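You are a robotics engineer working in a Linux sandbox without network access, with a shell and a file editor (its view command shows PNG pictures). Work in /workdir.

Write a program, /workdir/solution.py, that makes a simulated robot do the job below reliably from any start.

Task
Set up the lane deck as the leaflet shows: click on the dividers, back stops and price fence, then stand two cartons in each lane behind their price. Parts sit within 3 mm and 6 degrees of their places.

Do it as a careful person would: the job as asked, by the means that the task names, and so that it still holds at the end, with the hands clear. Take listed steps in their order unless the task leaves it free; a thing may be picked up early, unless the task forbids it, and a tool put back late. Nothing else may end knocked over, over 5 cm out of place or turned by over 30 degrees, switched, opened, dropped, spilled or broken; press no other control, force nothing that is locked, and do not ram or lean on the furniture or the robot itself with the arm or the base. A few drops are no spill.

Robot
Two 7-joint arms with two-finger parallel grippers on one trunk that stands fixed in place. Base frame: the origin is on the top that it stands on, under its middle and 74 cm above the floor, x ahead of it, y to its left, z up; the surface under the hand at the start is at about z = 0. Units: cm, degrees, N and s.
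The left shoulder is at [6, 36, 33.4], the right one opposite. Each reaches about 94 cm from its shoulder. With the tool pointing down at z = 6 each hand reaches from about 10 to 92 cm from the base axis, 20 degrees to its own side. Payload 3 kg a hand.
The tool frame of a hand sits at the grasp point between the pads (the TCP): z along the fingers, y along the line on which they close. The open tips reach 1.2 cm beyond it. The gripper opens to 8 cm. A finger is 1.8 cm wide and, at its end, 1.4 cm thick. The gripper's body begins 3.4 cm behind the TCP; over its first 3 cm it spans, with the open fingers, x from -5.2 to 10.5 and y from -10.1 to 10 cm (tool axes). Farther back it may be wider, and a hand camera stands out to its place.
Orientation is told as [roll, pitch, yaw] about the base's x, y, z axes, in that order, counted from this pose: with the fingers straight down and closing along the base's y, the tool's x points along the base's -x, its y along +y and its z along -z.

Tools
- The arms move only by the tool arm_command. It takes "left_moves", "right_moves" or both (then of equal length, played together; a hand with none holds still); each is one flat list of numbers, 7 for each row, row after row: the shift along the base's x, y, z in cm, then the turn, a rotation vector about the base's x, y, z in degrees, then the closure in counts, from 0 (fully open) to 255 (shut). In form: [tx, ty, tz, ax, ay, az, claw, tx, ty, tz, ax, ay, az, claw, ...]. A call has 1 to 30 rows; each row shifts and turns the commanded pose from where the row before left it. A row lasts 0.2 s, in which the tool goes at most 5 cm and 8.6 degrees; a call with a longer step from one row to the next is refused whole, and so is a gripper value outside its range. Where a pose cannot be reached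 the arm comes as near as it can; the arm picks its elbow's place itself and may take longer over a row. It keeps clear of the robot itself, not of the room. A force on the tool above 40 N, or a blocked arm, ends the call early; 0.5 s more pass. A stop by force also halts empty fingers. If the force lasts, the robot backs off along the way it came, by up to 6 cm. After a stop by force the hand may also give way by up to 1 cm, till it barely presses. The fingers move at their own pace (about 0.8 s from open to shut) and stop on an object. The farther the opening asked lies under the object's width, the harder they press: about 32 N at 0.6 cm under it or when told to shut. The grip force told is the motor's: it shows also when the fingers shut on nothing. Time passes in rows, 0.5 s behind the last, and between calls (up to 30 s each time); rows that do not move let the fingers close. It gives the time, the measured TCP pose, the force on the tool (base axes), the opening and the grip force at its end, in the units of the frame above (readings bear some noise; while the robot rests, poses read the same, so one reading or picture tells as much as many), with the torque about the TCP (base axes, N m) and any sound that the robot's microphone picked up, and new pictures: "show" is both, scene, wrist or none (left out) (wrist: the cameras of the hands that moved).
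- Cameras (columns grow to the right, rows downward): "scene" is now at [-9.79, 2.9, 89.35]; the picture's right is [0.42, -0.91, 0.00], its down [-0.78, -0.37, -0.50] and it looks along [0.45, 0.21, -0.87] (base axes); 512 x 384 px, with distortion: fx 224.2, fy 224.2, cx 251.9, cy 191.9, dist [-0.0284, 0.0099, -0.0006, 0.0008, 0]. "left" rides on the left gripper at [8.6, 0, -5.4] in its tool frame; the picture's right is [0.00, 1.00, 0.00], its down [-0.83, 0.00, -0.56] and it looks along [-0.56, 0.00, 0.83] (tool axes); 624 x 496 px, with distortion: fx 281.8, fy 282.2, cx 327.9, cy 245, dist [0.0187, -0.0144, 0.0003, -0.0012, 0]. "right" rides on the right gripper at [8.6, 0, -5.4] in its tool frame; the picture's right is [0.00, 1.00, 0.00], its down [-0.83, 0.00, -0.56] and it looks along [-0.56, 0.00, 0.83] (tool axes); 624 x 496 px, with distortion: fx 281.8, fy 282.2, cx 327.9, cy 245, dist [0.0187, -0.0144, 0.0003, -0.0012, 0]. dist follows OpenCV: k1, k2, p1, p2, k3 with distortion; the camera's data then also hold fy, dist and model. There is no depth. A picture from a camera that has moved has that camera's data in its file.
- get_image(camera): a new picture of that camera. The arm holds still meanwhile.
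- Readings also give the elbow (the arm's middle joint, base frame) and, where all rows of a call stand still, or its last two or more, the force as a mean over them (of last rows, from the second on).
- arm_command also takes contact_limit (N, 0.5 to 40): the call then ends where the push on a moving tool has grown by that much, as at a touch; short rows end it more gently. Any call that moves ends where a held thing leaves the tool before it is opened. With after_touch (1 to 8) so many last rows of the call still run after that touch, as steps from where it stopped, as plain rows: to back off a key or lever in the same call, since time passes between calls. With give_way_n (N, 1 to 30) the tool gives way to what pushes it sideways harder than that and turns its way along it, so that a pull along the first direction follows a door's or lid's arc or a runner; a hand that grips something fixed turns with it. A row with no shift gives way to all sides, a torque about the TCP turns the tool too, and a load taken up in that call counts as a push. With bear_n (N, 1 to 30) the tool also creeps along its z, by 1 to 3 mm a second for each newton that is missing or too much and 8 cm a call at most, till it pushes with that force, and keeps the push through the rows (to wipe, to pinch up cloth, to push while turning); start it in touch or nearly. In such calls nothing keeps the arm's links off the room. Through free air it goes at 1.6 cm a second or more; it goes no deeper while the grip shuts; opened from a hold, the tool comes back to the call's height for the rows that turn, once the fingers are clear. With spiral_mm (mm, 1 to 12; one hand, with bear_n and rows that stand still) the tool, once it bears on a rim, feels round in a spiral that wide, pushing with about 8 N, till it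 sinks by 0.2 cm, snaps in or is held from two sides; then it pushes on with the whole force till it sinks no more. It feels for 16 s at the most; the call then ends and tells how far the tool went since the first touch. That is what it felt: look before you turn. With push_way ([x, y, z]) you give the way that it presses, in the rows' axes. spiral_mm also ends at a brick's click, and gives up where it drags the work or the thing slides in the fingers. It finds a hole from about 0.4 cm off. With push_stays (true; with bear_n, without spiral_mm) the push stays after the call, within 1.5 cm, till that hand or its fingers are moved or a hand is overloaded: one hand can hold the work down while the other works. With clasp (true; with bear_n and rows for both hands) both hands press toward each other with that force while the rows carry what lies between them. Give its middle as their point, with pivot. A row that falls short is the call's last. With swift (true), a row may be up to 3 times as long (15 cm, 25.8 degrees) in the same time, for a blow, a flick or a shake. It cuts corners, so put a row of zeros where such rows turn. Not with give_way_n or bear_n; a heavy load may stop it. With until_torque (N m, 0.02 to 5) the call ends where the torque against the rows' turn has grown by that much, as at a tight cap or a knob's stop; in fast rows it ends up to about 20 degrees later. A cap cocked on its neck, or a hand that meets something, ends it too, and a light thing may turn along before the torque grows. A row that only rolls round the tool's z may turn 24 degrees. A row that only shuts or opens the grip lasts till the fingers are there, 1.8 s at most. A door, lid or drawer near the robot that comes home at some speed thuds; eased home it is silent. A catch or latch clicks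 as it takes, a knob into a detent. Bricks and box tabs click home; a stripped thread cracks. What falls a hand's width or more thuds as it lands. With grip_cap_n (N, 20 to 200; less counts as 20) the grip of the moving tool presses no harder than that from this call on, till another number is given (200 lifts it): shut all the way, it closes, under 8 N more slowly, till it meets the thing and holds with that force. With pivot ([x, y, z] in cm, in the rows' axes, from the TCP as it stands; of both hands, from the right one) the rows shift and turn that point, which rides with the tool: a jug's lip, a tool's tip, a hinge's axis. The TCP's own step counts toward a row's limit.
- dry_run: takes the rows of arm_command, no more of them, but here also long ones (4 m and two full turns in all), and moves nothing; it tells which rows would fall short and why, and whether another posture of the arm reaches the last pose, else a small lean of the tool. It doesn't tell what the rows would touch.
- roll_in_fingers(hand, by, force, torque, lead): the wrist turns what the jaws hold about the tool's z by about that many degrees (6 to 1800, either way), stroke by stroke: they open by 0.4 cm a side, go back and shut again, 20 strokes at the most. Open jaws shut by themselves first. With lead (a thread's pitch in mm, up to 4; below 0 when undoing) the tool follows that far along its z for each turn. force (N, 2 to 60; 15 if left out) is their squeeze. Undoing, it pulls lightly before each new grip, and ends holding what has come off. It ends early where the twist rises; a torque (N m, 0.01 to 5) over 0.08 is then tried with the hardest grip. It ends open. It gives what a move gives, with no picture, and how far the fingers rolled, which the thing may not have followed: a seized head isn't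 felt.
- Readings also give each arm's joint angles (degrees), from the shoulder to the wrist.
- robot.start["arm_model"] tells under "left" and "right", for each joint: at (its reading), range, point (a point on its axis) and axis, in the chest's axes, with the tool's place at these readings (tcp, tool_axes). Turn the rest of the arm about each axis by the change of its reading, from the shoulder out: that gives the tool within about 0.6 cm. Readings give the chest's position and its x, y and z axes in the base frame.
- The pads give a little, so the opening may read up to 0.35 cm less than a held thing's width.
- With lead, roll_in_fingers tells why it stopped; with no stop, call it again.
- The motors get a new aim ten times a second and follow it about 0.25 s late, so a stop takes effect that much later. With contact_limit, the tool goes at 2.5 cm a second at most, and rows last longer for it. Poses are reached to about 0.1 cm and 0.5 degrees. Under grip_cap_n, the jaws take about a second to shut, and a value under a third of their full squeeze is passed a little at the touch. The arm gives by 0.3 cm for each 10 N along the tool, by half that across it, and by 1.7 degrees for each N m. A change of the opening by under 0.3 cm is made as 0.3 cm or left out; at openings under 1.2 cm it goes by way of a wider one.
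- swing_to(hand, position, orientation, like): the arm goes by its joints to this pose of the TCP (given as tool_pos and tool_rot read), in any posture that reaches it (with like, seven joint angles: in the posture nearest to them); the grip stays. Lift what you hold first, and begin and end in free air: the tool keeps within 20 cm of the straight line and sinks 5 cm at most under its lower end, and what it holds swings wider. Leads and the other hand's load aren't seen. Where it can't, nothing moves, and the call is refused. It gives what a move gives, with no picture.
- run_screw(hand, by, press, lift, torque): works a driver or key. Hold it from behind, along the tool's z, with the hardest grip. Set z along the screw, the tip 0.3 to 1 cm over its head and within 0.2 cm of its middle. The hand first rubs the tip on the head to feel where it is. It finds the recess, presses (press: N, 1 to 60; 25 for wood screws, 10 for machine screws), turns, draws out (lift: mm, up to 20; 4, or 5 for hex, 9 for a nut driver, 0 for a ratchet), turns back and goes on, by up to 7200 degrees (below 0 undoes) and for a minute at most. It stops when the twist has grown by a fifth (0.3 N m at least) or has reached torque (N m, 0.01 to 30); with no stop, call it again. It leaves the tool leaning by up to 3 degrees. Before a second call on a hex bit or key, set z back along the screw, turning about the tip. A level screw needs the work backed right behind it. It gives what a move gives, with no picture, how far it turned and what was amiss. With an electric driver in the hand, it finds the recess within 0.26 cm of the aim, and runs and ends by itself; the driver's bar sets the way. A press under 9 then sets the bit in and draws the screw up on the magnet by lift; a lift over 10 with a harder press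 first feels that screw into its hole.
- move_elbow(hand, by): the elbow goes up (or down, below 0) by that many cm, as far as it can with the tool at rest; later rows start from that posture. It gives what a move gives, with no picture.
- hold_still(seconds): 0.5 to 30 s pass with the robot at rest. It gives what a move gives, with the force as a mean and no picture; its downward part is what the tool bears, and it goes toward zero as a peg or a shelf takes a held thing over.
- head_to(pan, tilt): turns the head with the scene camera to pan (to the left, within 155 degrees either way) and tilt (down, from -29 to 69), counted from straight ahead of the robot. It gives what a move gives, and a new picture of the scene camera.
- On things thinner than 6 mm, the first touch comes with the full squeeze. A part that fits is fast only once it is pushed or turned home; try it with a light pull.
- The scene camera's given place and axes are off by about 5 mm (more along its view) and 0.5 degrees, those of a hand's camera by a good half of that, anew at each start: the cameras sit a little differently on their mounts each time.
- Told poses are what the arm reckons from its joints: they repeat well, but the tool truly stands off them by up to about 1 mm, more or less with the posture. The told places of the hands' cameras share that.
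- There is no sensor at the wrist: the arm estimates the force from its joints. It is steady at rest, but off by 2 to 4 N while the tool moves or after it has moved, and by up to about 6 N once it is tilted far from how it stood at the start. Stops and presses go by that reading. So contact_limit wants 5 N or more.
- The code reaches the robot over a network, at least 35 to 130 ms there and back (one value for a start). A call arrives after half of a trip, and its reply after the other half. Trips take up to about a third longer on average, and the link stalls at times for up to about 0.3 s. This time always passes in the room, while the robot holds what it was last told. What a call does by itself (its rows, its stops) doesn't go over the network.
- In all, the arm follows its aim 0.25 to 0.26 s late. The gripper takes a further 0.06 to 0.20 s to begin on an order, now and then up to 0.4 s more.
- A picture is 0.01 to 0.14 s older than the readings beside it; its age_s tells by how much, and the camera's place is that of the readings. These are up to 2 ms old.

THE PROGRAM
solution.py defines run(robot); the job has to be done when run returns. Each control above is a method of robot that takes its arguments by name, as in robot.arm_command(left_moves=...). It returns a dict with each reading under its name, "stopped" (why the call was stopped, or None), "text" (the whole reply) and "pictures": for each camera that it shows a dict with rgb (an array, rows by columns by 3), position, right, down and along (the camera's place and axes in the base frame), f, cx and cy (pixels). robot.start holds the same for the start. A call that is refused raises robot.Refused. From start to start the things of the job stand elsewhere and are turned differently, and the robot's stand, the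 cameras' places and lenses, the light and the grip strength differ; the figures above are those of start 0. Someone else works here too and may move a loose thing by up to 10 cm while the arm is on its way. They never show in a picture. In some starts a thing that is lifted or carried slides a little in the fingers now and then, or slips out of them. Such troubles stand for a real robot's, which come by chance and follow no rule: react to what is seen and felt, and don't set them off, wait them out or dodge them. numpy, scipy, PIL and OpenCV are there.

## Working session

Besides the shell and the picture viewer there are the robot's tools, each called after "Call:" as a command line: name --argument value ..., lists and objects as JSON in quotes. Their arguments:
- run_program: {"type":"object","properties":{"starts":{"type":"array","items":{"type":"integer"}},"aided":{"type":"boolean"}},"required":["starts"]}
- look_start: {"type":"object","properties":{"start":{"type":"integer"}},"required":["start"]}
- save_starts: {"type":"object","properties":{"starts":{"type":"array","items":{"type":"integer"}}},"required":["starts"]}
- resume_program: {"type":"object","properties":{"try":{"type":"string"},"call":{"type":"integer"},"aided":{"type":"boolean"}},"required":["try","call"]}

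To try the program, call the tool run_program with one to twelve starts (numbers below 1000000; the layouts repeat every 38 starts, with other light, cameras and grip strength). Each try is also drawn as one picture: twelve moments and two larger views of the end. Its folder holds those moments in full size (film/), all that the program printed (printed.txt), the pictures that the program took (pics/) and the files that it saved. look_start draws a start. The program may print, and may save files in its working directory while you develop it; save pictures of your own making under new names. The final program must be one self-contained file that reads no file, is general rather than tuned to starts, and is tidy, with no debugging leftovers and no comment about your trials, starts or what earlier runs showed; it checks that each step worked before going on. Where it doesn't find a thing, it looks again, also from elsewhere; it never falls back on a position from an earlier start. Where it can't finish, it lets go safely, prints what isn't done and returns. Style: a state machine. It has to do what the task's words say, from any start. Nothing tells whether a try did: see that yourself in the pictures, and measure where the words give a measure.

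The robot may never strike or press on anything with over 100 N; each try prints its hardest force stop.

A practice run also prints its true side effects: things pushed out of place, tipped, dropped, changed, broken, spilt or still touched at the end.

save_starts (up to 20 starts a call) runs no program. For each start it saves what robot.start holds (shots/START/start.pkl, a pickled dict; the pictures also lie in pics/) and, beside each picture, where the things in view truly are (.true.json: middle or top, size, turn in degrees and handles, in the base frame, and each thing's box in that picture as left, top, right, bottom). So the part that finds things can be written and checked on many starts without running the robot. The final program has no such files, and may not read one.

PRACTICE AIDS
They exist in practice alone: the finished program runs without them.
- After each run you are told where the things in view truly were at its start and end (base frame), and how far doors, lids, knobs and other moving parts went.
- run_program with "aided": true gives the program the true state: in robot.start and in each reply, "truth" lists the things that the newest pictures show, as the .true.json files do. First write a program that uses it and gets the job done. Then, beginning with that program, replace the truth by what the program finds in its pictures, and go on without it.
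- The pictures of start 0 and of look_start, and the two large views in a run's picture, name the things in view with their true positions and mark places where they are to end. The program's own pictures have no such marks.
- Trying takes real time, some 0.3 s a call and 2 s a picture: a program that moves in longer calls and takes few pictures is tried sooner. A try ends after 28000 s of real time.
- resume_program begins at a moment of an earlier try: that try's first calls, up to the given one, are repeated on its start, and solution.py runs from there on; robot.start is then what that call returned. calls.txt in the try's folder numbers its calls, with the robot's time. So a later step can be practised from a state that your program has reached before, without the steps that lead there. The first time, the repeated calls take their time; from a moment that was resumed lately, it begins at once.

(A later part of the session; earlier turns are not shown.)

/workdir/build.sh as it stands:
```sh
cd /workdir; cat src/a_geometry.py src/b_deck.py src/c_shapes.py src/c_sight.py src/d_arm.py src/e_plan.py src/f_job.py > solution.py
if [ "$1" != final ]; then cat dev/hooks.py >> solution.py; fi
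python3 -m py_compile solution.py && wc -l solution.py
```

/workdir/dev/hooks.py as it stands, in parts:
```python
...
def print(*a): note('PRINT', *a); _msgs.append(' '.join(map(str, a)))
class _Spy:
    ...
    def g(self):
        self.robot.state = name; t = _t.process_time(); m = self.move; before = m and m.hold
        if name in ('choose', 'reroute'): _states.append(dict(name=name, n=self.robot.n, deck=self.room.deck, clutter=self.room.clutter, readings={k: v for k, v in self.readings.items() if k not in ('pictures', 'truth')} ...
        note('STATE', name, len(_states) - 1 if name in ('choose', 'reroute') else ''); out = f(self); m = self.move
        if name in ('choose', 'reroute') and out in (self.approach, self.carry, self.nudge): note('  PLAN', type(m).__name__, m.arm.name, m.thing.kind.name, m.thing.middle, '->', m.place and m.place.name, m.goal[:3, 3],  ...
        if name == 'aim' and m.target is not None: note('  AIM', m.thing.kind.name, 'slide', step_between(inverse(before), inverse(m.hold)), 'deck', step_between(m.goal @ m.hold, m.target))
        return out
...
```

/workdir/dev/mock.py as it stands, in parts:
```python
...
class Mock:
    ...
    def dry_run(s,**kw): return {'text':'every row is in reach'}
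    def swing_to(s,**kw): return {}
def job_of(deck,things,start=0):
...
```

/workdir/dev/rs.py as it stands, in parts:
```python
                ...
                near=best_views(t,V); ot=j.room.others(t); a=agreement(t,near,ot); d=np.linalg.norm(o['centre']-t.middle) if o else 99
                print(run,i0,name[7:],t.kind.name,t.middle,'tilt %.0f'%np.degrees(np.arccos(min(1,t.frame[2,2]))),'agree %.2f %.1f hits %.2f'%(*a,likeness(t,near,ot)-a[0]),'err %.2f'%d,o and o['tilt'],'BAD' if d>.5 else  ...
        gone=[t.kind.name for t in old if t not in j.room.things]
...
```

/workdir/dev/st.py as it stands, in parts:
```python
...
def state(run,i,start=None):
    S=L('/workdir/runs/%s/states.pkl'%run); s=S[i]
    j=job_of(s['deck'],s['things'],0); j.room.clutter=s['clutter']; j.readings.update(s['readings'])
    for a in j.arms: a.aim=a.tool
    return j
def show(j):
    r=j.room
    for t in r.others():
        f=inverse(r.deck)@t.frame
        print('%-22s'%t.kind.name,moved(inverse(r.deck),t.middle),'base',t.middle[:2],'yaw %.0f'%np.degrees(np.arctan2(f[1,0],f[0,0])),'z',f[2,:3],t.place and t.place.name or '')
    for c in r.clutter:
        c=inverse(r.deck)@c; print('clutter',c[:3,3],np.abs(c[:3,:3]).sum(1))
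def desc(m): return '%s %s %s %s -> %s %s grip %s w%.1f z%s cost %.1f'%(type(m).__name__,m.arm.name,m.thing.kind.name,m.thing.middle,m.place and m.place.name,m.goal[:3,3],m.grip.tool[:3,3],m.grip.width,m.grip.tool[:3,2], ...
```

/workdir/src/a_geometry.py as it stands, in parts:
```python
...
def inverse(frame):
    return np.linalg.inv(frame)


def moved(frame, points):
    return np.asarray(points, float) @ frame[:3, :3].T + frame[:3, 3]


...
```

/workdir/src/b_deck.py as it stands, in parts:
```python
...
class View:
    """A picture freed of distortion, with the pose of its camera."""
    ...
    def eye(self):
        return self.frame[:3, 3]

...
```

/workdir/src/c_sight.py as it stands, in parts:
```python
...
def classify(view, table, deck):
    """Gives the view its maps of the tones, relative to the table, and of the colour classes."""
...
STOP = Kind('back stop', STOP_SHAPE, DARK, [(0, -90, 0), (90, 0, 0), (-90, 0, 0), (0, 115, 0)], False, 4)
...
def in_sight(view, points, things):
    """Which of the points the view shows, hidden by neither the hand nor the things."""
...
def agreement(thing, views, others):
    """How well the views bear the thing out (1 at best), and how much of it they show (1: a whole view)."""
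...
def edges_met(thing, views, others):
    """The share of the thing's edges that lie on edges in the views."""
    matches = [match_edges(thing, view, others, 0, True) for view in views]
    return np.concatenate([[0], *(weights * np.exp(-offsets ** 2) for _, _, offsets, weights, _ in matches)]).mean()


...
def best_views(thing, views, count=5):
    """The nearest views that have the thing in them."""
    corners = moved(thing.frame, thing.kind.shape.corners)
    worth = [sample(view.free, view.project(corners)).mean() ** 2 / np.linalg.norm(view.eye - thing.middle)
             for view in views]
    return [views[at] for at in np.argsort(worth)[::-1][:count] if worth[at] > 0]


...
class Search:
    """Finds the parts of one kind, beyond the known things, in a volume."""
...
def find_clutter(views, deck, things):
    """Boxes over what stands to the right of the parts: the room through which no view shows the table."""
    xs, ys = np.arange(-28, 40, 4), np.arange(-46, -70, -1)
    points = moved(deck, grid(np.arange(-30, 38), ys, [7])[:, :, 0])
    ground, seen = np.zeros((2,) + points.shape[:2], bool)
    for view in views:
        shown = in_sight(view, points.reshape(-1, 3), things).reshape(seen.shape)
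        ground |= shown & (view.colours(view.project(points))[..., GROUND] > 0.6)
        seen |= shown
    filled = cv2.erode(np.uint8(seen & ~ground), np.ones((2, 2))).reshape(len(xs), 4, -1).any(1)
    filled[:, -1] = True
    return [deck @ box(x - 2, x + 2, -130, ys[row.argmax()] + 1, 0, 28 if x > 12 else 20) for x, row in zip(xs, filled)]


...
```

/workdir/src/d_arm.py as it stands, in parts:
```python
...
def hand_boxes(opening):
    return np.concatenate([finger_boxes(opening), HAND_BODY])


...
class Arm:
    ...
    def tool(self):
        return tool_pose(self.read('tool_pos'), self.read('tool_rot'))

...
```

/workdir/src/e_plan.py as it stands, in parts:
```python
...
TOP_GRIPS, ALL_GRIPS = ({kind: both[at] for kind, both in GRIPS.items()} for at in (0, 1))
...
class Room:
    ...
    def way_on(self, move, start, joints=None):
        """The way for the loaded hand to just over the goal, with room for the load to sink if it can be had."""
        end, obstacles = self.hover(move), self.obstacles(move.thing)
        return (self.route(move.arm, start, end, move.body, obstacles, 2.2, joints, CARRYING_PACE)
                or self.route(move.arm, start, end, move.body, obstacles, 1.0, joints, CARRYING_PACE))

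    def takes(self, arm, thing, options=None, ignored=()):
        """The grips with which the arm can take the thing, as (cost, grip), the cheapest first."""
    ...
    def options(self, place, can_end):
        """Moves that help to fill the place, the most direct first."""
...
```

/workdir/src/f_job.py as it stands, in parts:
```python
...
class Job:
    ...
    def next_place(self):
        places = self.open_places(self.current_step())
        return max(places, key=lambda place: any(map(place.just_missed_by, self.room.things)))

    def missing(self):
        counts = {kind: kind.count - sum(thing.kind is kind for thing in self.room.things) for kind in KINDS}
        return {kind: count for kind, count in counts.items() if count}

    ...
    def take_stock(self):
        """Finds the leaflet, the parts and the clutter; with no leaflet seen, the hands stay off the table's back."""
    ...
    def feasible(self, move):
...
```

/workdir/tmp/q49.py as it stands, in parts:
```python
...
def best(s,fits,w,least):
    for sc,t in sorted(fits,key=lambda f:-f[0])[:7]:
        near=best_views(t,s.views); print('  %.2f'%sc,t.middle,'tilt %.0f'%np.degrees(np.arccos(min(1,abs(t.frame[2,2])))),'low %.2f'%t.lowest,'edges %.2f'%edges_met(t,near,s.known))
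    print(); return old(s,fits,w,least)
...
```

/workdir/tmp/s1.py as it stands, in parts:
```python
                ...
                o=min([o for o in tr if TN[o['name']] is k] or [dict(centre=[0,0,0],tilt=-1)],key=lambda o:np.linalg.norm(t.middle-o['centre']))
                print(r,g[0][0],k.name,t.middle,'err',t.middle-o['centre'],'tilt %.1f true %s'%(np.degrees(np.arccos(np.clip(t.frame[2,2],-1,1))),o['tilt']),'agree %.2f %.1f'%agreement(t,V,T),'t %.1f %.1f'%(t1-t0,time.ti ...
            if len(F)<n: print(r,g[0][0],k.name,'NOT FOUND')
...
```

View /workdir/runs/039_start90/film.png

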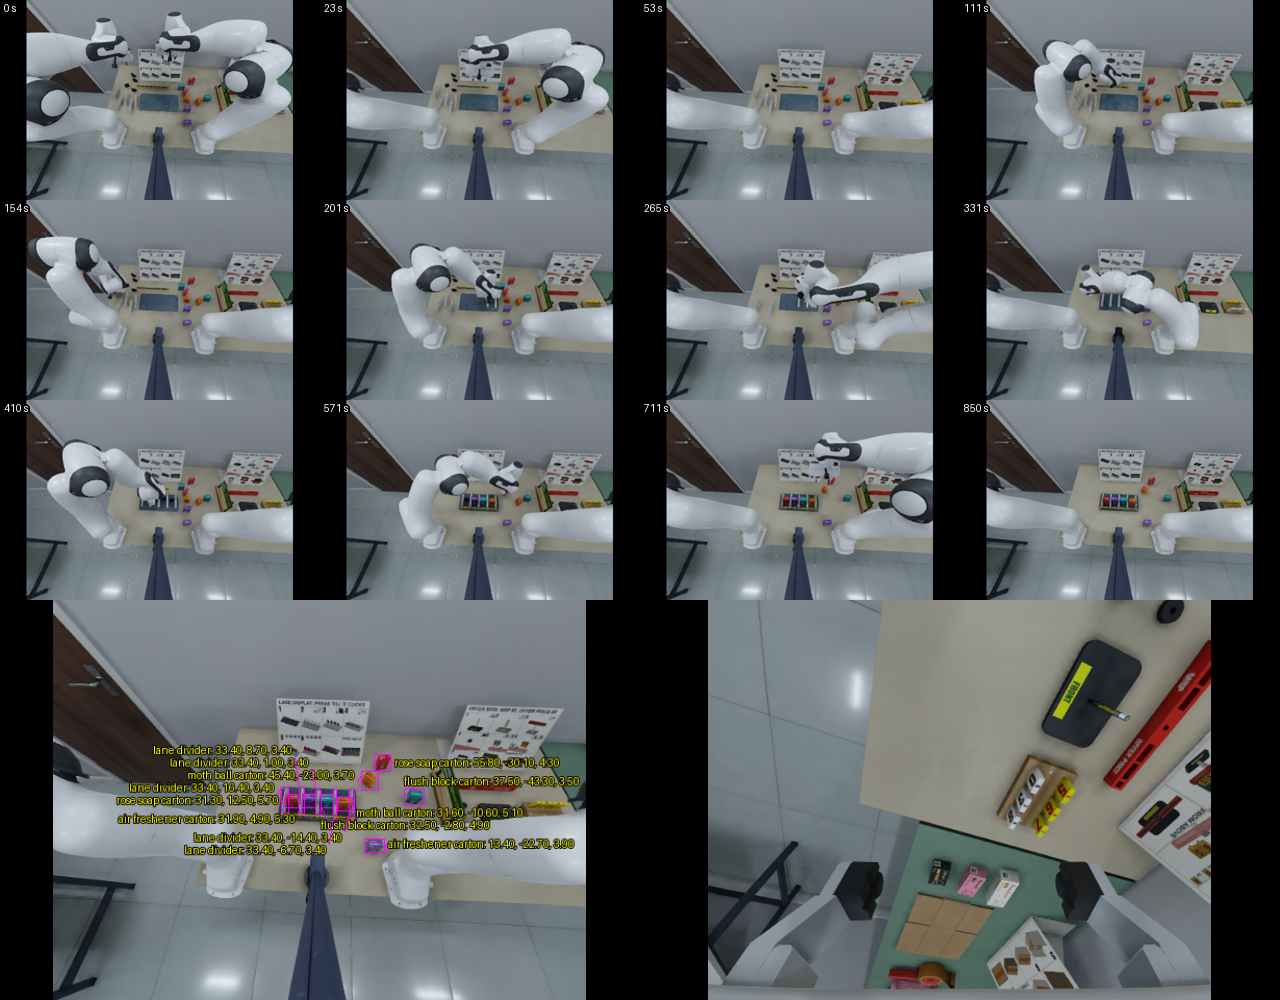

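```bash
cd /workdir && sed -n 636,646p runs/039_start90/notes.txt | cut -c1-250; cat > tmp/q57.py <<'EOF'
from dev.st import *
j=state('039_start90',20); show(j); r=j.room
pl=j.next_place(); t=[t for t in r.things if t.kind is pl.kind and not t.place][0]
for a in j.arms: print(a.name,[(round(c,1),g.tool[:3,2]) for c,g in r.takes(a,t)[:3]], len(r.takes(a,t,ALL_GRIPS[t.kind])))
n=0
for m in r.options(pl,j.can_end):
    print(desc(m), j.feasible(m), bool(r.way_on(m,m.grasp))); n+=1
    if n>12: break
EOF
python3 -m tmp.q57
```

```text
STATE release 
  #403 arm_c left rows=1 t=644.6 [45.4, -22.97, 5.93] [-0.2, -0.2, 134.7] F [-0.8, -0.4, 2.3] w 6.18 e 46.01 q [32, 54, 31, 85, -33, 50, -152]
  #404 arm_c left rows=4 t=646.0 [45.37, -22.97, 10.94] [-0.2, -0.2, 134.7] F [-3.6, -0.2, -1.0] w 6.18 e 48.71 q [30, 49, 33, 86, -31, 54, -153]
STATE choose 20
  #407 arm_c left rows=30 t=657.0 [31.77, 63.99, 30.71] [-0.2, -0.1, -11.2] F [-1.7, -0.6, 2.0] w 7.97 e 65.19 q [-48, -28, 0, 150, 0, 58, -59]
  #408 arm_c left rows=11 t=659.9 [11.95, 90.0, 39.3] [-0.4, 0.1, 70.0] F [-1.9, 0.1, 1.8] w 7.97 e 65.42 q [-71, -3, -12, 113, 0, 70, -13]
  #409 swing left rows=0 t=662.7 [11.91, 89.98, 39.36] [-0.3, 0.1, 70.0] F [-3.4, -0.5, 1.9] w 7.97 e 64.49 q [-2, -15, -76, 112, -15, 72, -3]
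STATE dead_end 
PRINT no way to set the front flush block carton
STATE search_table 
  #422 arm_c left rows=28 t=674.6 [41.12, 1.01, 30.86] [0.0, 10.1, 0.1] F [-2.1, -0.6, -1.2] w 7.97 e 65.4 q [35, -3, 8, 125, 8, 66, 39]
rose soap carton       [ 22.39 -31.11   4.25] base [ 55.72 -30.1 ] yaw 16 z [-0.  0.  1.] 
rose soap carton       [-2.2  11.42  5.65] base [31.16 12.44] yaw 1 z [-0. -0.  1.] rear rose soap carton
air freshener carton   [-20.01 -23.81   3.9 ] base [ 13.33 -22.77] yaw 5 z [-0.  0.  1.] 
air freshener carton   [-1.55  3.88  5.3 ] base [31.82  4.9 ] yaw 180 z [0. 0. 1.] rear air freshener carton
flush block carton     [-0.92 -3.84  4.9 ] base [32.43 -2.82] yaw -1 z [0. 0. 1.] rear flush block carton
flush block carton     [  4.08 -44.35   3.5 ] base [ 37.41 -43.34] yaw 170 z [0. 0. 1.] 
moth ball carton       [ 12.  -24.    3.7] base [ 45.34 -22.99] yaw -45 z [0. 0. 1.] 
moth ball carton       [ -1.8  -11.55   5.1 ] base [ 31.55 -10.53] yaw 179 z [0. 0. 1.] rear moth ball carton
back stop              [1.7  3.85 4.2 ] base [35.06  4.87] yaw 0 z [0. 0. 1.] back stop 2
back stop              [ 0.9  11.55  4.2 ] base [34.27 12.57] yaw 0 z [0. 0. 1.] back stop 1
back stop              [ 2.5  -3.85  4.2 ] base [35.86 -2.83] yaw 0 z [0. 0. 1.] back stop 3
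back stop              [  1.3  -11.55   4.2 ] base [ 34.65 -10.53] yaw 0 z [0. 0. 1.] back stop 4
divider                [-0.  15.4  3.4] base [33.37 16.42] yaw 180 z [0. 0. 1.] divider 1
divider                [ -0.  -15.4   3.4] base [ 33.35 -14.38] yaw 0 z [0. 0. 1.] divider 5
divider                [-0.   0.   3.4] base [33.36  1.02] yaw 0 z [0. 0. 1.] divider 3
divider                [-0.  -7.7  3.4] base [33.35 -6.68] yaw 0 z [0. 0. 1.] divider 4
divider                [-0.   7.7  3.4] base [33.36  8.72] yaw 0 z [0. 0. 1.] divider 2
price fence            [-7.6  0.   3.1] base [25.76  1.03] yaw 0 z [0. 0. 1.] price fence
leaflet                [33.15  0.   13.25] base [66.51  1.  ] yaw 0 z [0. 0. 1.] 
head's pole            [-33.36  -1.04  42.5 ] base [0. 0.] yaw 0 z [0. 0. 1.] 
arm's foot             [-31.23  34.97   7.  ] base [ 2.16 36.01] yaw 0 z [0. 0. 1.] 
arm's foot             [-31.15 -37.03   7.  ] base [  2.18 -35.99] yaw 0 z [0. 0. 1.] 
deck                   [-0.95  0.    0.7 ] base [32.41  1.02] yaw 0 z [0. 0. 1.] 
clutter [-28. -99.  10.] [ 2. 31. 10.]
clutter [-24. -99.  10.] [ 2. 31. 10.]
clutter [-20. -99.  10.] [ 2. 31. 10.]
clutter [-16. -99.  10.] [ 2. 31. 10.]
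clutter [-12. -99.  10.] [ 2. 31. 10.]
clutter [ -8.  -92.5  10. ] [ 2.  37.5 10. ]
clutter [ -4.  -92.5  10. ] [ 2.  37.5 10. ]
clutter [ -0.  -92.5  10. ] [ 2.  37.5 10. ]
clutter [  4.  -87.5  10. ] [ 2.  42.5 10. ]
clutter [  8.  -92.5  10. ] [ 2.  37.5 10. ]
clutter [ 12.  -92.5  10. ] [ 2.  37.5 10. ]
clutter [ 16.  -92.5  14. ] [ 2.  37.5 14. ]
clutter [ 20. -94.  14.] [ 2. 36. 14.]
clutter [ 24. -95.  14.] [ 2. 35. 14.]
clutter [ 28.  -95.5  14. ] [ 2.  34.5 14. ]
clutter [ 32. -93.  14.] [ 2. 37. 14.]
clutter [ 36. -93.  14.] [ 2. 37. 14.]
left [] 0
right [] 0Traceback (most recent call last):
  File "<frozen runpy>", line 203, in _run_module_as_main
  File "<frozen runpy>", line 88, in _run_code
  File "/workdir/tmp/q57.py", line 6, in <module>
    for m in r.options(pl,j.can_end):
             ~~~~~~~~~^^^^^^^^^^^^^^
  File "e_plan", line 506, in options
  File "e_plan", line 329, in stagings
  File "f_job", line 286, in can_end
  File "f_job", line 76, in make_ready
  File "f_job", line 67, in park
  File "f_job", line 54, in travel
  File "d_arm", line 268, in raise_elbow
AttributeError: 'Mock' object has no attribute 'move_elbow'
```

```bash
cd /workdir && cat > tmp/e17.py <<'EOF'
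from dev.sub import *
sub(S,'''        shown = in_sight(view, points.reshape(-1, 3), things).reshape(seen.shape)
''','''        on_table = view.eye + (points - view.eye) * view.eye[2] / (view.eye[2] - points[..., 2:])
        shown = in_sight(view, on_table.reshape(-1, 3), things).reshape(seen.shape)
''')
EOF
python3 -m tmp.e17; sed -i 's/    def swing_to(s,\*\*kw): return {}/    def swing_to(s,**kw): return {}\n    def move_elbow(s,**kw): return {}/' dev/mock.py
cat > tmp/q58.py <<'EOF'
"""Replays take_stock: python3 -m tmp.q58 RUN..."""
from dev.mock import *
import dev.mock as M, sys
np.set_printoptions(suppress=True,linewidth=220,precision=2)
def survey(run):
    Lg=L('/workdir/runs/%s/log.pkl'%run); later={}
    for e in Lg:
        if e['name'] not in('scene','calibrate_cameras'): later.setdefault(e['arm'],e)
    V=[]; T=[]
    for e in Lg:
        if e['name']=='calibrate_cameras':
            l=later[e['arm']]; p=dict(e['pic']); p['rgb']=cv2.imdecode(p['rgb'],1)
            v=View(p,l['mount'],e['tool']@hand_boxes(e['opening'])[:7]); classify(v,l['table'],l['deck']); V.append(v); T+=e.get('truth') or []
    return V,l['deck'],T
if __name__=='__main__':
  for run in sys.argv[1:]:
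    V,deck,T=survey(run); j=job_of(deck,[]); j.views=V; j.take_stock(); r=j.room
    old=L('/workdir/runs/%s/states.pkl'%run)[0]['clutter']
    f=lambda C:[int(round((inverse(deck)@c)[1,3]+(inverse(deck)@c)[1,1])) for c in C]
    print(run,'missing',j.missing(),'unsure',[(t.kind.name,t.middle) for t in r.things if not t.sure],'tilted',[t.kind.name for t in r.things if not t.upright],'rightmost',min((moved(inverse(deck),t.middle)[:2] for t in r.things),key=lambda p:p[1]))
    print('   old',f(old)); print('   new',f(r.clutter),flush=True)
EOF
(python3 -m tmp.q58 039_start87 039_start88 039_start89 039_start90 039_start91 039_start92 036_start122 036_start138 036_start76 > tmp/a.txt 2>&1 &); python3 -m tmp.q58 037_start79 037_start80 037_start81 037_start82 037_start83 037_start86 034_start100 034_start78 034_start94; sleep 5; cat tmp/a.txt
```

```text
037_start79 missing {} unsure [('back stop', array([42.57, 31.48,  2.8 ]))] tilted [] rightmost [  1.09 -37.88]
   old [-68, -68, -68, -68, -68, -55, -55, -55, -55, -55, -55, -55, -58, -60, -61, -56, -56]
   new [-68, -68, -68, -68, -68, -55, -55, -55, -55, -55, -55, -55, -58, -62, -62, -56, -56]
037_start80 missing {} unsure [] tilted [] rightmost [  0.72 -38.06]
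   old [-68, -68, -68, -68, -68, -55, -55, -55, -55, -55, -55, -55, -58, -61, -61, -56, -56]
   new [-68, -68, -68, -68, -68, -55, -55, -55, -55, -55, -55, -55, -58, -61, -61, -56, -56]
037_start81 missing {} unsure [] tilted [] rightmost [  2.12 -36.63]
   old [-45, -68, -68, -52, -68, -55, -55, -55, -55, -55, -55, -55, -58, -60, -56, -56, -56]
   new [-68, -68, -68, -68, -68, -55, -55, -55, -55, -55, -55, -55, -58, -61, -56, -56, -56]
037_start82 missing {} unsure [] tilted [] rightmost [  5.91 -39.11]
   old [-68, -68, -68, -68, -68, -55, -55, -55, -55, -55, -55, -55, -58, -61, -56, -56, -56]
   new [-68, -68, -68, -68, -68, -55, -55, -55, -55, -55, -55, -55, -58, -61, -56, -56, -56]
037_start83 missing {} unsure [] tilted [] rightmost [  7.59 -40.03]
   old [-68, -68, -68, -68, -68, -55, -55, -55, -55, -55, -55, -55, -58, -61, -60, -56, -56]
   new [-68, -68, -68, -68, -68, -55, -55, -55, -55, -55, -55, -55, -58, -61, -61, -56, -56]
037_start86 missing {} unsure [] tilted [] rightmost [  1.06 -38.92]
   old [-68, -68, -68, -68, -68, -55, -55, -55, -55, -55, -55, -55, -58, -61, -60, -56, -56]
   new [-68, -68, -68, -68, -68, -55, -55, -55, -55, -55, -55, -55, -58, -61, -56, -56, -56]
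034_start100 missing {} unsure [] tilted [] rightmost [ -7.46 -37.93]
   old [-68, -68, -68, -68, -68, -55, -55, -55, -55, -54, -54, -55, -56, -60, -61, -56, -56]
   new [-68, -68, -68, -68, -68, -55, -55, -55, -55, -54, -54, -55, -56, -61, -61, -56, -56]
034_start78 missing {} unsure [] tilted [] rightmost [  8.37 -34.98]
   old [-68, -68, -68, -68, -68, -55, -55, -55, -55, -55, -55, -55, -58, -61, -57, -57, -57]
   new [-68, -68, -68, -68, -68, -55, -55, -55, -55, -55, -55, -55, -58, -61, -61, -57, -57]
034_start94 missing {} unsure [] tilted [] rightmost [ 15.66 -35.84]
   old [-68, -68, -68, -68, -68, -55, -55, -55, -55, -55, -55, -55, -58, -61, -61, -56, -57]
   new [-68, -68, -68, -68, -68, -55, -55, -55, -55, -55, -55, -55, -58, -61, -61, -56, -57]
039_start87 missing {} unsure [] tilted [] rightmost [  2.36 -38.74]
   old [-68, -45, -68, -52, -68, -55, -55, -55, -55, -55, -55, -55, -58, -61, -62, -56, -56]
   new [-68, -68, -68, -68, -68, -55, -55, -55, -55, -55, -55, -55, -58, -61, -62, -56, -56]
039_start88 missing {} unsure [] tilted [] rightmost [ 17.23 -38.31]
   old [-45, -45, -68, -52, -68, -55, -55, -55, -55, -55, -55, -55, -58, -60, -56, -56, -56]
   new [-68, -68, -68, -68, -68, -55, -55, -55, -55, -55, -55, -55, -58, -61, -56, -56, -56]
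039_start89 missing {} unsure [] tilted [] rightmost [  3.7  -40.39]
   old [-68, -45, -68, -52, -68, -55, -55, -55, -55, -55, -55, -55, -58, -61, -60, -56, -56]
   new [-68, -68, -68, -68, -68, -55, -55, -55, -55, -55, -55, -55, -58, -61, -61, -56, -56]
039_start90 missing {} unsure [] tilted [] rightmost [  4.08 -44.35]
   old [-68, -68, -68, -68, -68, -55, -55, -55, -45, -55, -55, -55, -58, -60, -61, -56, -56]
   new [-68, -68, -68, -68, -68, -55, -55, -55, -55, -55, -55, -55, -58, -61, -62, -56, -56]
039_start91 missing {} unsure [] tilted [] rightmost [ -0.56 -38.81]
   old [-68, -68, -68, -68, -68, -55, -55, -55, -55, -55, -55, -55, -58, -62, -62, -56, -56]
   new [-68, -68, -68, -68, -68, -55, -55, -55, -55, -55, -55, -55, -58, -61, -60, -56, -56]
039_start92 missing {} unsure [] tilted [] rightmost [-11.92 -38.38]
   old [-68, -45, -68, -52, -68, -55, -55, -55, -54, -54, -55, -55, -58, -60, -60, -56, -56]
   new [-68, -68, -68, -68, -68, -55, -55, -55, -54, -54, -55, -55, -58, -62, -61, -56, -56]
036_start122 missing {} unsure [] tilted [] rightmost [ 20.84 -38.18]
   old [-54, -53, -56, -60, -68, -55, -55, -55, -55, -55, -55, -55, -58, -61, -56, -56, -56]
   new [-68, -68, -68, -68, -68, -55, -55, -55, -55, -55, -55, -55, -58, -61, -61, -56, -56]
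036_start138 missing {} unsure [] tilted [] rightmost [ -7.58 -37.86]
   old [-68, -68, -68, -68, -68, -55, -55, -55, -55, -55, -55, -55, -58, -61, -61, -56, -57]
   new [-68, -68, -68, -68, -68, -55, -55, -55, -55, -55, -55, -55, -58, -61, -61, -56, -57]
036_start76 missing {} unsure [] tilted ['back stop'] rightmost [ -2.08 -40.81]
   old [-45, -45, -68, -68, -68, -55, -55, -55, -55, -55, -55, -55, -58, -61, -60, -56, -56]
   new [-68, -68, -68, -68, -68, -55, -55, -55, -55, -55, -55, -55, -58, -61, -62, -56, -56]
```

```bash
cd /workdir && sed -n 722,875p runs/039_start92/notes.txt | cut -c1-210 | grep -v "agree approach\|TEXT" | head -130
```

```text
  #492 arm_c left rows=4 t=801.9 [12.06, 89.99, 39.29] [-0.2, 0.4, 70.1] F [-0.6, 1.2, -0.2] w 7.99 e 65.31 q [-42, -4, -41, 113, -2, 70, -12]
  #493 swing left rows=0 t=803.8 [12.07, 89.97, 39.34] [-0.3, 0.4, 70.0] F [0.8, 2.0, 1.1] w 7.99 e 64.49 q [-2, -14, -76, 112, -14, 72, -3]
  PLAN Move right air freshener carton [27.34 -8.97  3.9 ] -> front air freshener carton [28.36 24.88  1.4 ] grip [0.  0.  7.6] 5.5 z [ 0.26  0.   -0.97] cost 5.5 cpu 1.7
STATE approach 
  #496 arm_c right rows=30 t=811.8 [40.64, -28.67, 32.48] [-0.1, -11.3, 151.4] F [1.8, 0.3, 1.9] w 6.86 e 59.09 q [66, -46, -50, 146, -25, 76, -116]
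  #497 arm_c right rows=19 t=816.1 [27.4, -8.96, 12.57] [0.1, -15.0, -135.1] F [0.7, 1.4, 2.6] w 6.86 e 64.9 q [124, -10, -75, 156, -13, 43, -164]
  #498 picture 73 right
    TRUTH approach air freshener carton off(tool) [ 0.02  0.06 -0.  ] tilt 0 yaw -44.0 mine 135.0 
  #499 arm_c right rows=3 t=817.8 [27.26, -9.04, 10.58] [0.1, -15.1, -134.5] F [0.3, 0.9, 1.6] w 6.86 e 64.81 q [134, 4, -81, 156, 9, 38, -181]
  #500 arm_c right rows=6 t=819.5 [27.3, -9.06, 7.55] [0.2, -15.0, -134.6] F [1.3, 2.5, 3.2] w 6.86 e 62.9 q [118, 15, -61, 155, 27, 36, -194]
STATE grip 
  #501 arm_c right rows=1 t=821.0 [27.29, -9.06, 7.57] [0.1, -15.1, -134.6] F [1.6, 2.7, 3.0] w 5.35 e 62.9 q [118, 15, -61, 155, 27, 36, -194]
STATE carry 
  #502 arm_c right rows=24 t=826.4 [28.3, 24.82, 18.27] [0.1, -14.9, 179.9] F [1.2, 0.2, -0.2] w 5.35 e 53.39 q [107, 42, -50, 96, 47, 71, -139]
  #503 move_ right rows=0 t=827.9 [28.32, 24.81, 18.28] [-0.1, -15.1, 180.0] F [1.1, 0.3, 0.7] w 5.35 e 56.19 q [85, 32, -21, 98, 28, 62, -130]
STATE aim 
  #504 picture 74 right
    TRUTH aim air freshener carton off(tool) [ 0.09  0.05 -0.01] tilt 0 yaw -90.0 mine 90.1 
  AIM air freshener carton slide [-0.23  0.09  0.08 -0.02 -0.02  0.  ] deck [-0.07 -0.05 -0.04 -0.04 -0.02 -0.12]
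STATE stand 
  #505 arm_c right rows=1 t=829.1 [28.61, 24.84, 18.25] [-0.1, -15.1, 179.9] F [1.2, 1.1, 1.0] w 5.35 e 56.11 q [84, 32, -21, 97, 28, 62, -130]
  #506 arm_c right rows=17 t=830.9 [28.61, 24.96, 16.78] [-0.1, -15.0, 180.0] F [1.2, 0.0, 1.7] w 5.35 e 55.6 q [84, 33, -20, 97, 29, 61, -130] STOPPED stopped in row 6 (right hand): the force on the tool chang
  #507 arm_c right rows=2 t=831.8 [28.56, 24.83, 18.25] [0.4, -15.2, 179.3] F [1.9, 0.9, 0.5] w 5.35 e 56.12 q [84, 32, -20, 97, 28, 62, -129]
  #508 arm_c right rows=1 t=832.6 [28.66, 24.84, 18.28] [0.3, -15.2, 179.3] F [1.6, 1.1, 0.1] w 5.35 e 56.12 q [84, 32, -20, 97, 28, 63, -129]
  #509 arm_c right rows=17 t=834.2 [28.63, 24.94, 16.78] [0.3, -15.2, 179.3] F [1.6, 0.3, 2.3] w 5.35 e 55.58 q [83, 33, -19, 97, 28, 61, -129] STOPPED stopped in row 6 (right hand): the force on the tool chang
  #510 arm_c right rows=2 t=835.2 [28.73, 24.79, 18.21] [0.4, -15.1, 179.7] F [1.2, 0.4, -0.8] w 5.35 e 56.11 q [83, 32, -19, 97, 27, 62, -129]
  #511 arm_c right rows=1 t=836.1 [28.33, 24.96, 18.37] [0.2, -15.1, 179.7] F [1.4, 2.1, 2.5] w 5.35 e 56.2 q [83, 32, -19, 97, 27, 62, -129]
  #512 arm_c right rows=17 t=840.1 [28.35, 24.98, 10.11] [0.3, -15.1, 179.7] F [1.1, 1.0, 0.9] w 5.35 e 52.77 q [82, 39, -17, 97, 30, 55, -132]
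  #513 arm_c right rows=5 t=841.6 [28.46, 24.84, 8.97] [0.1, -15.1, 179.7] F [0.9, 0.6, 2.2] w 5.35 e 52.4 q [81, 40, -16, 98, 31, 54, -133]
STATE release 
  #514 arm_c right rows=1 t=843.0 [28.44, 24.84, 8.89] [0.1, -15.1, 179.7] F [0.9, 0.6, 0.2] w 6.24 e 52.4 q [81, 40, -16, 98, 31, 54, -133]
  #515 arm_c right rows=4 t=844.4 [28.4, 24.82, 13.88] [0.1, -15.1, 179.7] F [0.6, 0.8, 1.2] w 6.24 e 54.6 q [83, 36, -19, 98, 29, 58, -131]
STATE choose 24
  PLAN Move right rose soap carton [ 43.19 -14.6    4.25] -> front rose soap carton [28.16 32.58  1.4 ] grip [0.  0.  8.6] 5.5 z [ 0.26  0.   -0.97] cost 7.3 cpu 1.5
STATE approach 
  #518 arm_c right rows=14 t=849.4 [43.2, -14.64, 13.63] [-0.2, -15.0, 98.4] F [2.6, 1.4, 1.6] w 6.86 e 64.8 q [68, 2, -39, 152, 37, 25, -102]
  #519 picture 75 right
    TRUTH approach rose soap carton off(tool) [ 0.   -0.11 -0.05] tilt 0 yaw -172.0 mine 8.4 
  #520 arm_c right rows=2 t=851.0 [43.19, -14.63, 11.64] [-0.2, -15.0, 98.5] F [1.6, 0.8, 0.6] w 6.86 e 64.0 q [73, 7, -42, 151, 48, 25, -110]
  #521 arm_c right rows=6 t=852.7 [43.19, -14.59, 8.58] [-0.2, -15.0, 98.5] F [0.2, 0.3, 1.3] w 6.86 e 62.52 q [70, 14, -37, 148, 60, 25, -120]
STATE grip 
  #522 arm_c right rows=1 t=854.6 [43.19, -14.58, 8.59] [-0.1, -15.0, 98.8] F [1.5, 0.5, 1.8] w 5.48 e 62.52 q [70, 14, -37, 148, 59, 26, -120]
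STATE carry 
  #523 arm_c right rows=29 t=861.0 [28.06, 32.43, 19.89] [0.0, -15.1, -180.0] F [1.9, 1.4, 1.0] w 5.48 e 51.11 q [81, 43, -17, 75, 27, 71, -123]
STATE aim 
  #524 picture 76 right
    TRUTH aim rose soap carton off(tool) [0.05 0.04 0.04] tilt 0 yaw -90.0 mine 89.8 
  AIM rose soap carton slide [-0.21  0.09  0.06 -0.01  0.02  0.01] deck [-0.02 -0.05  0.04  0.    0.02 -0.11]
STATE stand 
  #525 arm_c right rows=1 t=862.3 [28.37, 32.6, 19.83] [0.0, -15.1, 180.0] F [1.1, 0.5, 0.4] w 5.48 e 50.81 q [80, 44, -17, 74, 27, 72, -123]
  #526 arm_c right rows=18 t=866.5 [28.36, 32.63, 11.17] [0.1, -15.1, 180.0] F [0.3, 0.5, -0.2] w 5.48 e 47.4 q [80, 50, -16, 75, 29, 64, -126]
  #527 arm_c right rows=5 t=868.0 [28.32, 32.67, 10.0] [0.0, -15.0, 180.0] F [1.4, 0.6, 4.8] w 5.48 e 46.79 q [80, 52, -15, 75, 29, 63, -126]
STATE release 
  #528 arm_c right rows=1 t=869.0 [28.37, 32.57, 9.9] [0.0, -15.0, 180.0] F [1.0, 1.2, 2.7] w 6.17 e 46.89 q [80, 52, -15, 76, 29, 63, -126]
  #529 arm_c right rows=4 t=870.4 [28.36, 32.59, 14.85] [0.0, -15.0, 180.0] F [0.8, 0.9, 0.6] w 6.17 e 48.98 q [81, 47, -17, 76, 29, 67, -125]
STATE choose 25
STATE inspect 
  #531 arm_c right rows=30 t=877.6 [40.44, -51.89, 33.69] [-0.1, -5.4, 19.9] F [2.0, 1.1, 2.7] w 7.99 e 60.99 q [18, -42, -40, 149, -25, 63, -24]
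  #532 arm_c right rows=14 t=880.9 [11.99, -89.98, 39.46] [0.0, 0.3, -69.9] F [1.2, 2.2, 2.2] w 7.99 e 64.08 q [1, -18, -78, 112, -18, 73, 0]
  #533 swing right rows=0 t=881.8 [12.02, -89.96, 39.47] [0.1, 0.1, -70.0] F [1.5, 1.1, 1.1] w 7.99 e 64.41 q [-1, -16, -76, 112, -16, 72, -2]
  #535 arm_c left rows=19 t=886.4 [36.91, 29.98, 22.45] [-0.1, 25.0, -0.1] F [-0.2, 2.2, -1.0] w 7.99 e 65.9 q [26, -17, -18, 151, 0, 70, 11]
  #536 picture 77 left
  #538 arm_c left rows=3 t=888.0 [33.11, 21.04, 23.04] [0.2, 15.0, 0.0] F [1.1, 2.5, 0.8] w 7.99 e 65.4 q [34, -26, -8, 159, 3, 60, 25]
  #539 picture 78 left
  #541 arm_c left rows=3 t=889.7 [36.87, 12.0, 22.44] [-0.1, 25.1, -0.2] F [1.1, 2.8, -0.8] w 7.99 e 65.7 q [39, -6, -7, 140, 14, 68, 25]
  #542 picture 79 left
   agree update rose soap carton [31.27 32.48  5.65] 0.84 2.34 at place
   agree update rose soap carton [28.16 32.58  5.65] 0.50 2.38 at place
   agree update air freshener carton [31.85 24.86  5.3 ] 0.54 2.73 at place
PRINT the rear air freshener carton is off its place
   agree update air freshener carton [28.36 24.88  5.3 ] 0.60 2.93 at place
PRINT the front air freshener carton is off its place
   agree update flush block carton [28.56 17.18  4.9 ] 0.76 2.89 at place
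   agree update flush block carton [32.46 17.09  4.9 ] 0.83 2.78 at place
   agree update moth ball carton [28.25  9.48  5.1 ] 0.89 2.65 at place
   agree update moth ball carton [31.55  9.45  5.1 ] 0.71 2.57 at place
   agree update back stop [34.26 32.58  4.2 ] 0.59 1.50 at place
   agree update back stop [35.86 17.18  4.2 ] 0.75 1.53 at place
   agree update back stop [34.65  9.48  4.2 ] 0.63 1.59 at place
   agree update back stop [35.06 24.88  4.2 ] 0.73 1.54 at place
   agree update price fence [25.76 21.03  3.1 ] 0.97 2.09 at place
   agree update divider [33.35 13.33  3.4 ] 0.64 1.65 at place
   agree update divider [33.35  5.63  3.4 ] 0.78 1.23 at place
   agree update divider [33.37 36.43  3.4 ] 0.81 1.26 at place
   agree update divider [33.36 28.73  3.4 ] 0.64 1.68 at place
   agree update divider [33.36 21.03  3.4 ] 0.64 1.77 at place
STATE choose 26
  #544 arm_c left rows=25 t=897.1 [11.94, 89.94, 39.43] [-0.3, 0.0, 70.3] F [3.0, 1.3, -0.1] w 7.99 e 64.52 q [-2, -15, -76, 112, -15, 72, -2]
  #545 swing left rows=0 t=897.9 [12.02, 89.94, 39.4] [-0.1, -0.2, 70.2] F [2.8, 0.6, 0.4] w 7.99 e 64.5 q [-2, -15, -75, 113, -15, 72, -2]
  PLAN Nudge right air freshener carton [31.93 25.13  5.3 ] -> rear air freshener carton [31.86 24.88  1.4 ] grip [0.  0.  8.2] 5.5 z [ 0.  0. -1.] cost 1.0 cpu 0.6
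STATE nudge 
  #548 arm_c right rows=30 t=906.2 [28.19, 2.76, 28.26] [-0.2, 0.2, 138.5] F [0.7, 0.8, 1.7] w 6.17 e 66.01 q [74, -14, -14, 142, -4, 52, -75]
  #549 arm_c right rows=12 t=909.9 [31.73, 25.17, 14.58] [-0.1, 0.5, -179.6] F [2.2, 0.5, 1.7] w 6.17 e 55.6 q [75, 33, -9, 101, 6, 46, -117]
  #550 arm_c right rows=2 t=911.3 [31.96, 25.16, 12.63] [-0.1, 0.4, -179.6] F [1.6, 1.2, 1.6] w 6.17 e 54.69 q [75, 35, -8, 101, 6, 45, -117]
  #551 arm_c right rows=6 t=913.1 [31.87, 25.17, 9.63] [-0.1, 0.4, -179.6] F [1.7, 1.0, 3.0] w 6.17 e 53.29 q [74, 38, -8, 101, 6, 42, -117]
  #552 arm_c right rows=1 t=914.7 [31.87, 25.17, 9.66] [-0.1, 0.5, -179.6] F [1.4, 1.1, 2.9] w 5.35 e 53.39 q [74, 38, -8, 101, 6, 42, -117]
  #553 arm_c right rows=2 t=915.7 [31.94, 25.18, 9.96] [-0.1, 0.4, -179.6] F [1.1, 0.4, 0.9] w 5.35 e 53.5 q [74, 38, -8, 101, 6, 42, -117]
  #554 arm_c right rows=1 t=916.5 [31.85, 24.94, 9.94] [-0.1, 0.5, -179.6] F [1.5, 0.9, 0.0] w 5.35 e 53.7 q [74, 37, -8, 101, 6, 42, -117]
  #555 arm_c right rows=1 t=917.2 [31.83, 24.95, 9.67] [-0.1, 0.4, -179.6] F [2.0, 0.4, 3.3] w 5.35 e 53.5 q [74, 37, -8, 101, 6, 41, -117]
STATE release 
  #556 arm_c right rows=1 t=918.2 [31.83, 24.96, 9.66] [-0.1, 0.5, -179.7] F [2.0, 1.1, 1.8] w 6.14 e 53.5 q [74, 37, -8, 101, 6, 41, -117]
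  #557 arm_c right rows=4 t=919.5 [31.77, 24.89, 14.65] [-0.2, 0.5, -179.7] F [1.0, 1.9, 0.5] w 6.14 e 55.7 q [76, 32, -10, 102, 6, 46, -117]
STATE choose 27
  PLAN Nudge right air freshener carton [28.54 24.65  5.3 ] -> front air freshener carton [28.36 24.88  1.4 ] grip [0.  0.  8.2] 5.5 z [ 0.26  0.   -0.97] cost 0.3 cpu 0.1
STATE nudge 
  #560 arm_c right rows=3 t=921.1 [28.51, 24.67, 14.58] [-0.2, -14.6, -178.3] F [1.8, 1.8, 1.3] w 6.14 e 55.41 q [68, 33, -2, 99, 18, 55, -126]
  #561 arm_c right rows=2 t=922.5 [28.6, 24.66, 12.58] [-0.2, -14.6, -178.3] F [2.3, 0.2, 3.1] w 6.14 e 54.6 q [68, 35, -2, 99, 18, 54, -126]
  #562 arm_c right rows=6 t=924.3 [28.54, 24.62, 9.52] [-0.2, -14.6, -178.3] F [0.6, 1.2, 1.9] w 6.14 e 53.3 q [67, 38, -1, 99, 18, 51, -127]
  #563 arm_c right rows=1 t=925.8 [28.54, 24.64, 9.59] [-0.3, -14.6, -178.3] F [0.4, 0.7, 2.1] w 5.35 e 53.3 q [67, 38, -1, 99, 18, 51, -127]
  #564 arm_c right rows=2 t=926.7 [28.5, 24.63, 9.91] [-0.2, -14.6, -178.3] F [1.0, 0.1, 1.0] w 5.35 e 53.4 q [67, 38, -1, 99, 18, 51, -127]
  #565 arm_c right rows=3 t=927.9 [28.34, 24.9, 9.99] [-0.5, -14.2, -179.6] F [1.5, -1.1, 0.3] w 5.35 e 53.5 q [68, 37, -1, 99, 18, 50, -126]
  #566 arm_c right rows=2 t=928.9 [28.35, 24.88, 9.58] [-0.4, -14.3, -179.6] F [1.5, 0.8, 0.9] w 5.35 e 53.3 q [68, 38, -1, 99, 18, 50, -126]
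STATE release 
  #567 arm_c right rows=1 t=930.3 [28.35, 24.87, 9.58] [-0.4, -14.3, -179.6] F [1.5, 0.7, 0.3] w 6.14 e 53.3 q [68, 38, -1, 99, 18, 50, -126]
  #568 arm_c right rows=4 t=931.7 [28.32, 24.79, 14.58] [-0.4, -14.2, -179.6] F [1.2, 0.8, 1.9] w 6.14 e 55.51 q [69, 33, -2, 100, 18, 54, -125]
STATE choose 28
STATE inspect 
  #570 arm_c right rows=30 t=939.5 [38.66, -55.41, 33.78] [-0.2, -4.7, 18.0] F [0.5, 1.7, 1.2] w 7.99 e 63.1 q [-1, -36, -29, 149, -16, 61, -36]
  #571 arm_c right rows=13 t=942.7 [12.05, -89.9, 39.35] [-0.2, 0.3, -70.4] F [1.5, 1.2, 0.3] w 7.99 e 65.29 q [-28, -5, -54, 113, -5, 70, -10]
  #572 swing right rows=0 t=944.9 [12.0, -89.91, 39.35] [0.1, 0.2, -70.3] F [1.9, -0.1, 2.9] w 7.99 e 64.4 q [-1, -15, -76, 112, -16, 72, -2]
  #574 arm_c left rows=19 t=949.6 [36.81, 29.97, 22.48] [0.1, 25.2, 0.3] F [1.9, 2.7, -0.4] w 7.99 e 65.9 q [26, -17, -18, 151, -1, 70, 11]
  #575 picture 80 left
  #577 arm_c left rows=3 t=951.1 [33.07, 21.06, 23.12] [0.0, 15.2, 0.3] F [2.0, 1.9, 0.7] w 7.99 e 65.29 q [34, -26, -9, 159, 3, 61, 25]
  #578 picture 81 left
  #580 arm_c left rows=3 t=953.4 [36.9, 12.19, 22.56] [-0.4, 25.3, 0.2] F [0.8, 1.3, -1.9] w 7.99 e 65.71 q [39, -6, -7, 140, 14, 68, 24]
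  #581 picture 82 left
   agree update rose soap carton [31.31 32.45  5.65] 0.85 2.30 at place
   agree update rose soap carton [28.38 32.51  5.65] 0.76 2.29 at place
   agree update air freshener carton [31.86 24.88  5.3 ] 0.66 2.75 at place
   agree update air freshener carton [28.36 24.88  5.3 ] 0.78 2.91 at place
```

```bash
cd /workdir && cat > tmp/q59.py <<'EOF'
from tmp.q58 import *
import tmp.q58 as Q
old=Search.best
def best(s,fits,w,least):
    if s.kind is STOP:
      for sc,t in sorted(fits,key=lambda f:-f[0])[:10]:
        near=best_views(t,s.views); print('  %.2f'%sc,t.middle,'tilt %.1f'%np.degrees(np.arccos(min(1,abs(t.frame[2,2])))),'low %.2f'%t.lowest,'agree %.2f %.1f'%agreement(t,near,s.known),'edges %.2f'%edges_met(t,near,s.known))
      print()
    return old(s,fits,w,least)
Search.best=best
for run in ('036_start76','037_start79'):
    V,deck,T=survey(run); j=job_of(deck,[]); j.views=V; j.take_stock()
    print({tuple(o['centre']):o['yaw'] for o in T if 'stop' in o['name']})
    print([(t.middle,t.upright) for t in j.room.things if t.kind is STOP])
EOF
python3 -m tmp.q59
```

```text
  0.98 [59.16 56.79  2.8 ] tilt 0.0 low -0.00 agree 0.98 3.5 edges 0.65
  0.98 [59.16 56.81  2.8 ] tilt 0.0 low -0.00 agree 0.98 3.5 edges 0.66
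  0.98 [59.16 56.81  2.8 ] tilt 0.0 low -0.00 agree 0.98 3.5 edges 0.66
  0.97 [58.78 47.13  2.8 ] tilt 0.0 low -0.00 agree 0.97 3.5 edges 0.76
  0.97 [58.78 47.13  2.8 ] tilt 0.0 low -0.00 agree 0.97 3.5 edges 0.76
  0.97 [58.78 47.13  2.8 ] tilt 0.0 low -0.00 agree 0.97 3.5 edges 0.76
  0.94 [43.42 48.44  1.3 ] tilt 90.0 low -0.00 agree 0.94 4.4 edges 0.78
  0.94 [43.42 48.43  1.3 ] tilt 90.0 low -0.00 agree 0.94 4.4 edges 0.78
  0.94 [43.42 48.44  1.3 ] tilt 90.0 low -0.00 agree 0.94 4.4 edges 0.78
  0.94 [37.25 57.62  2.8 ] tilt 0.0 low -0.00 agree 0.94 4.0 edges 0.79

{(37.3, 57.6, 2.8): -73.0, (43.5, 48.4, 1.3): 141.0, (59.2, 56.8, 2.8): -73.0, (58.9, 47.2, 2.8): -63.0}
[(array([59.16, 56.79,  2.8 ]), np.True_), (array([58.78, 47.13,  2.8 ]), np.True_), (array([43.42, 48.44,  1.3 ]), np.False_), (array([37.25, 57.62,  2.8 ]), np.True_)]
  0.94 [55.21 22.07  2.8 ] tilt 0.0 low -0.00 agree 0.94 3.3 edges 0.62
  0.94 [55.2  22.06  2.8 ] tilt 0.0 low -0.00 agree 0.94 3.4 edges 0.62
  0.94 [55.2  22.07  2.8 ] tilt 0.0 low -0.00 agree 0.94 3.4 edges 0.62
  0.88 [49.17 21.06  2.8 ] tilt 0.0 low -0.00 agree 0.88 3.3 edges 0.68
  0.87 [49.18 21.06  2.8 ] tilt 0.0 low -0.00 agree 0.87 3.4 edges 0.68
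  0.87 [49.18 21.06  2.8 ] tilt 0.0 low -0.00 agree 0.87 3.4 edges 0.67
  0.77 [44.03 18.51  2.8 ] tilt 0.0 low -0.00 agree 0.77 3.8 edges 0.74
  0.76 [44.04 18.43  2.8 ] tilt 0.0 low -0.00 agree 0.76 3.7 edges 0.58
  0.67 [42.57 31.48  2.8 ] tilt 0.0 low -0.00 agree 0.67 4.1 edges 0.66
  0.67 [42.57 31.48  2.8 ] tilt 0.0 low -0.00 agree 0.67 4.1 edges 0.66

  0.94 [55.21 22.07  2.8 ] tilt 0.0 low -0.00 agree 0.94 3.3 edges 0.62
  0.94 [55.2  22.06  2.8 ] tilt 0.0 low -0.00 agree 0.94 3.4 edges 0.62
  0.94 [55.2  22.06  2.8 ] tilt 0.0 low -0.00 agree 0.94 3.4 edges 0.62
  0.94 [55.2  22.07  2.8 ] tilt 0.0 low -0.00 agree 0.94 3.4 edges 0.62
  0.88 [49.17 21.06  2.8 ] tilt 0.0 low -0.00 agree 0.88 3.3 edges 0.68
  0.87 [49.18 21.06  2.8 ] tilt 0.0 low -0.00 agree 0.87 3.4 edges 0.68
  0.87 [49.18 21.06  2.8 ] tilt 0.0 low -0.00 agree 0.87 3.4 edges 0.67
  0.77 [44.03 18.51  2.8 ] tilt 0.0 low -0.00 agree 0.77 3.8 edges 0.74
  0.76 [44.04 18.43  2.8 ] tilt 0.0 low -0.00 agree 0.76 3.7 edges 0.58
  0.67 [42.57 31.48  2.8 ] tilt 0.0 low -0.00 agree 0.67 4.1 edges 0.66

{(42.6, 31.5, 2.8): -109.0, (44.1, 18.6, 2.8): -106.0, (55.3, 22.1, 2.8): -69.0}
[(array([55.21, 22.07,  2.8 ]), np.True_), (array([49.17, 21.06,  2.8 ]), np.True_), (array([44.03, 18.51,  2.8 ]), np.True_), (array([42.57, 31.48,  2.8 ]), np.True_)]
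```

```bash
cd /workdir && sh build.sh
```

```text
2396 solution.py
```

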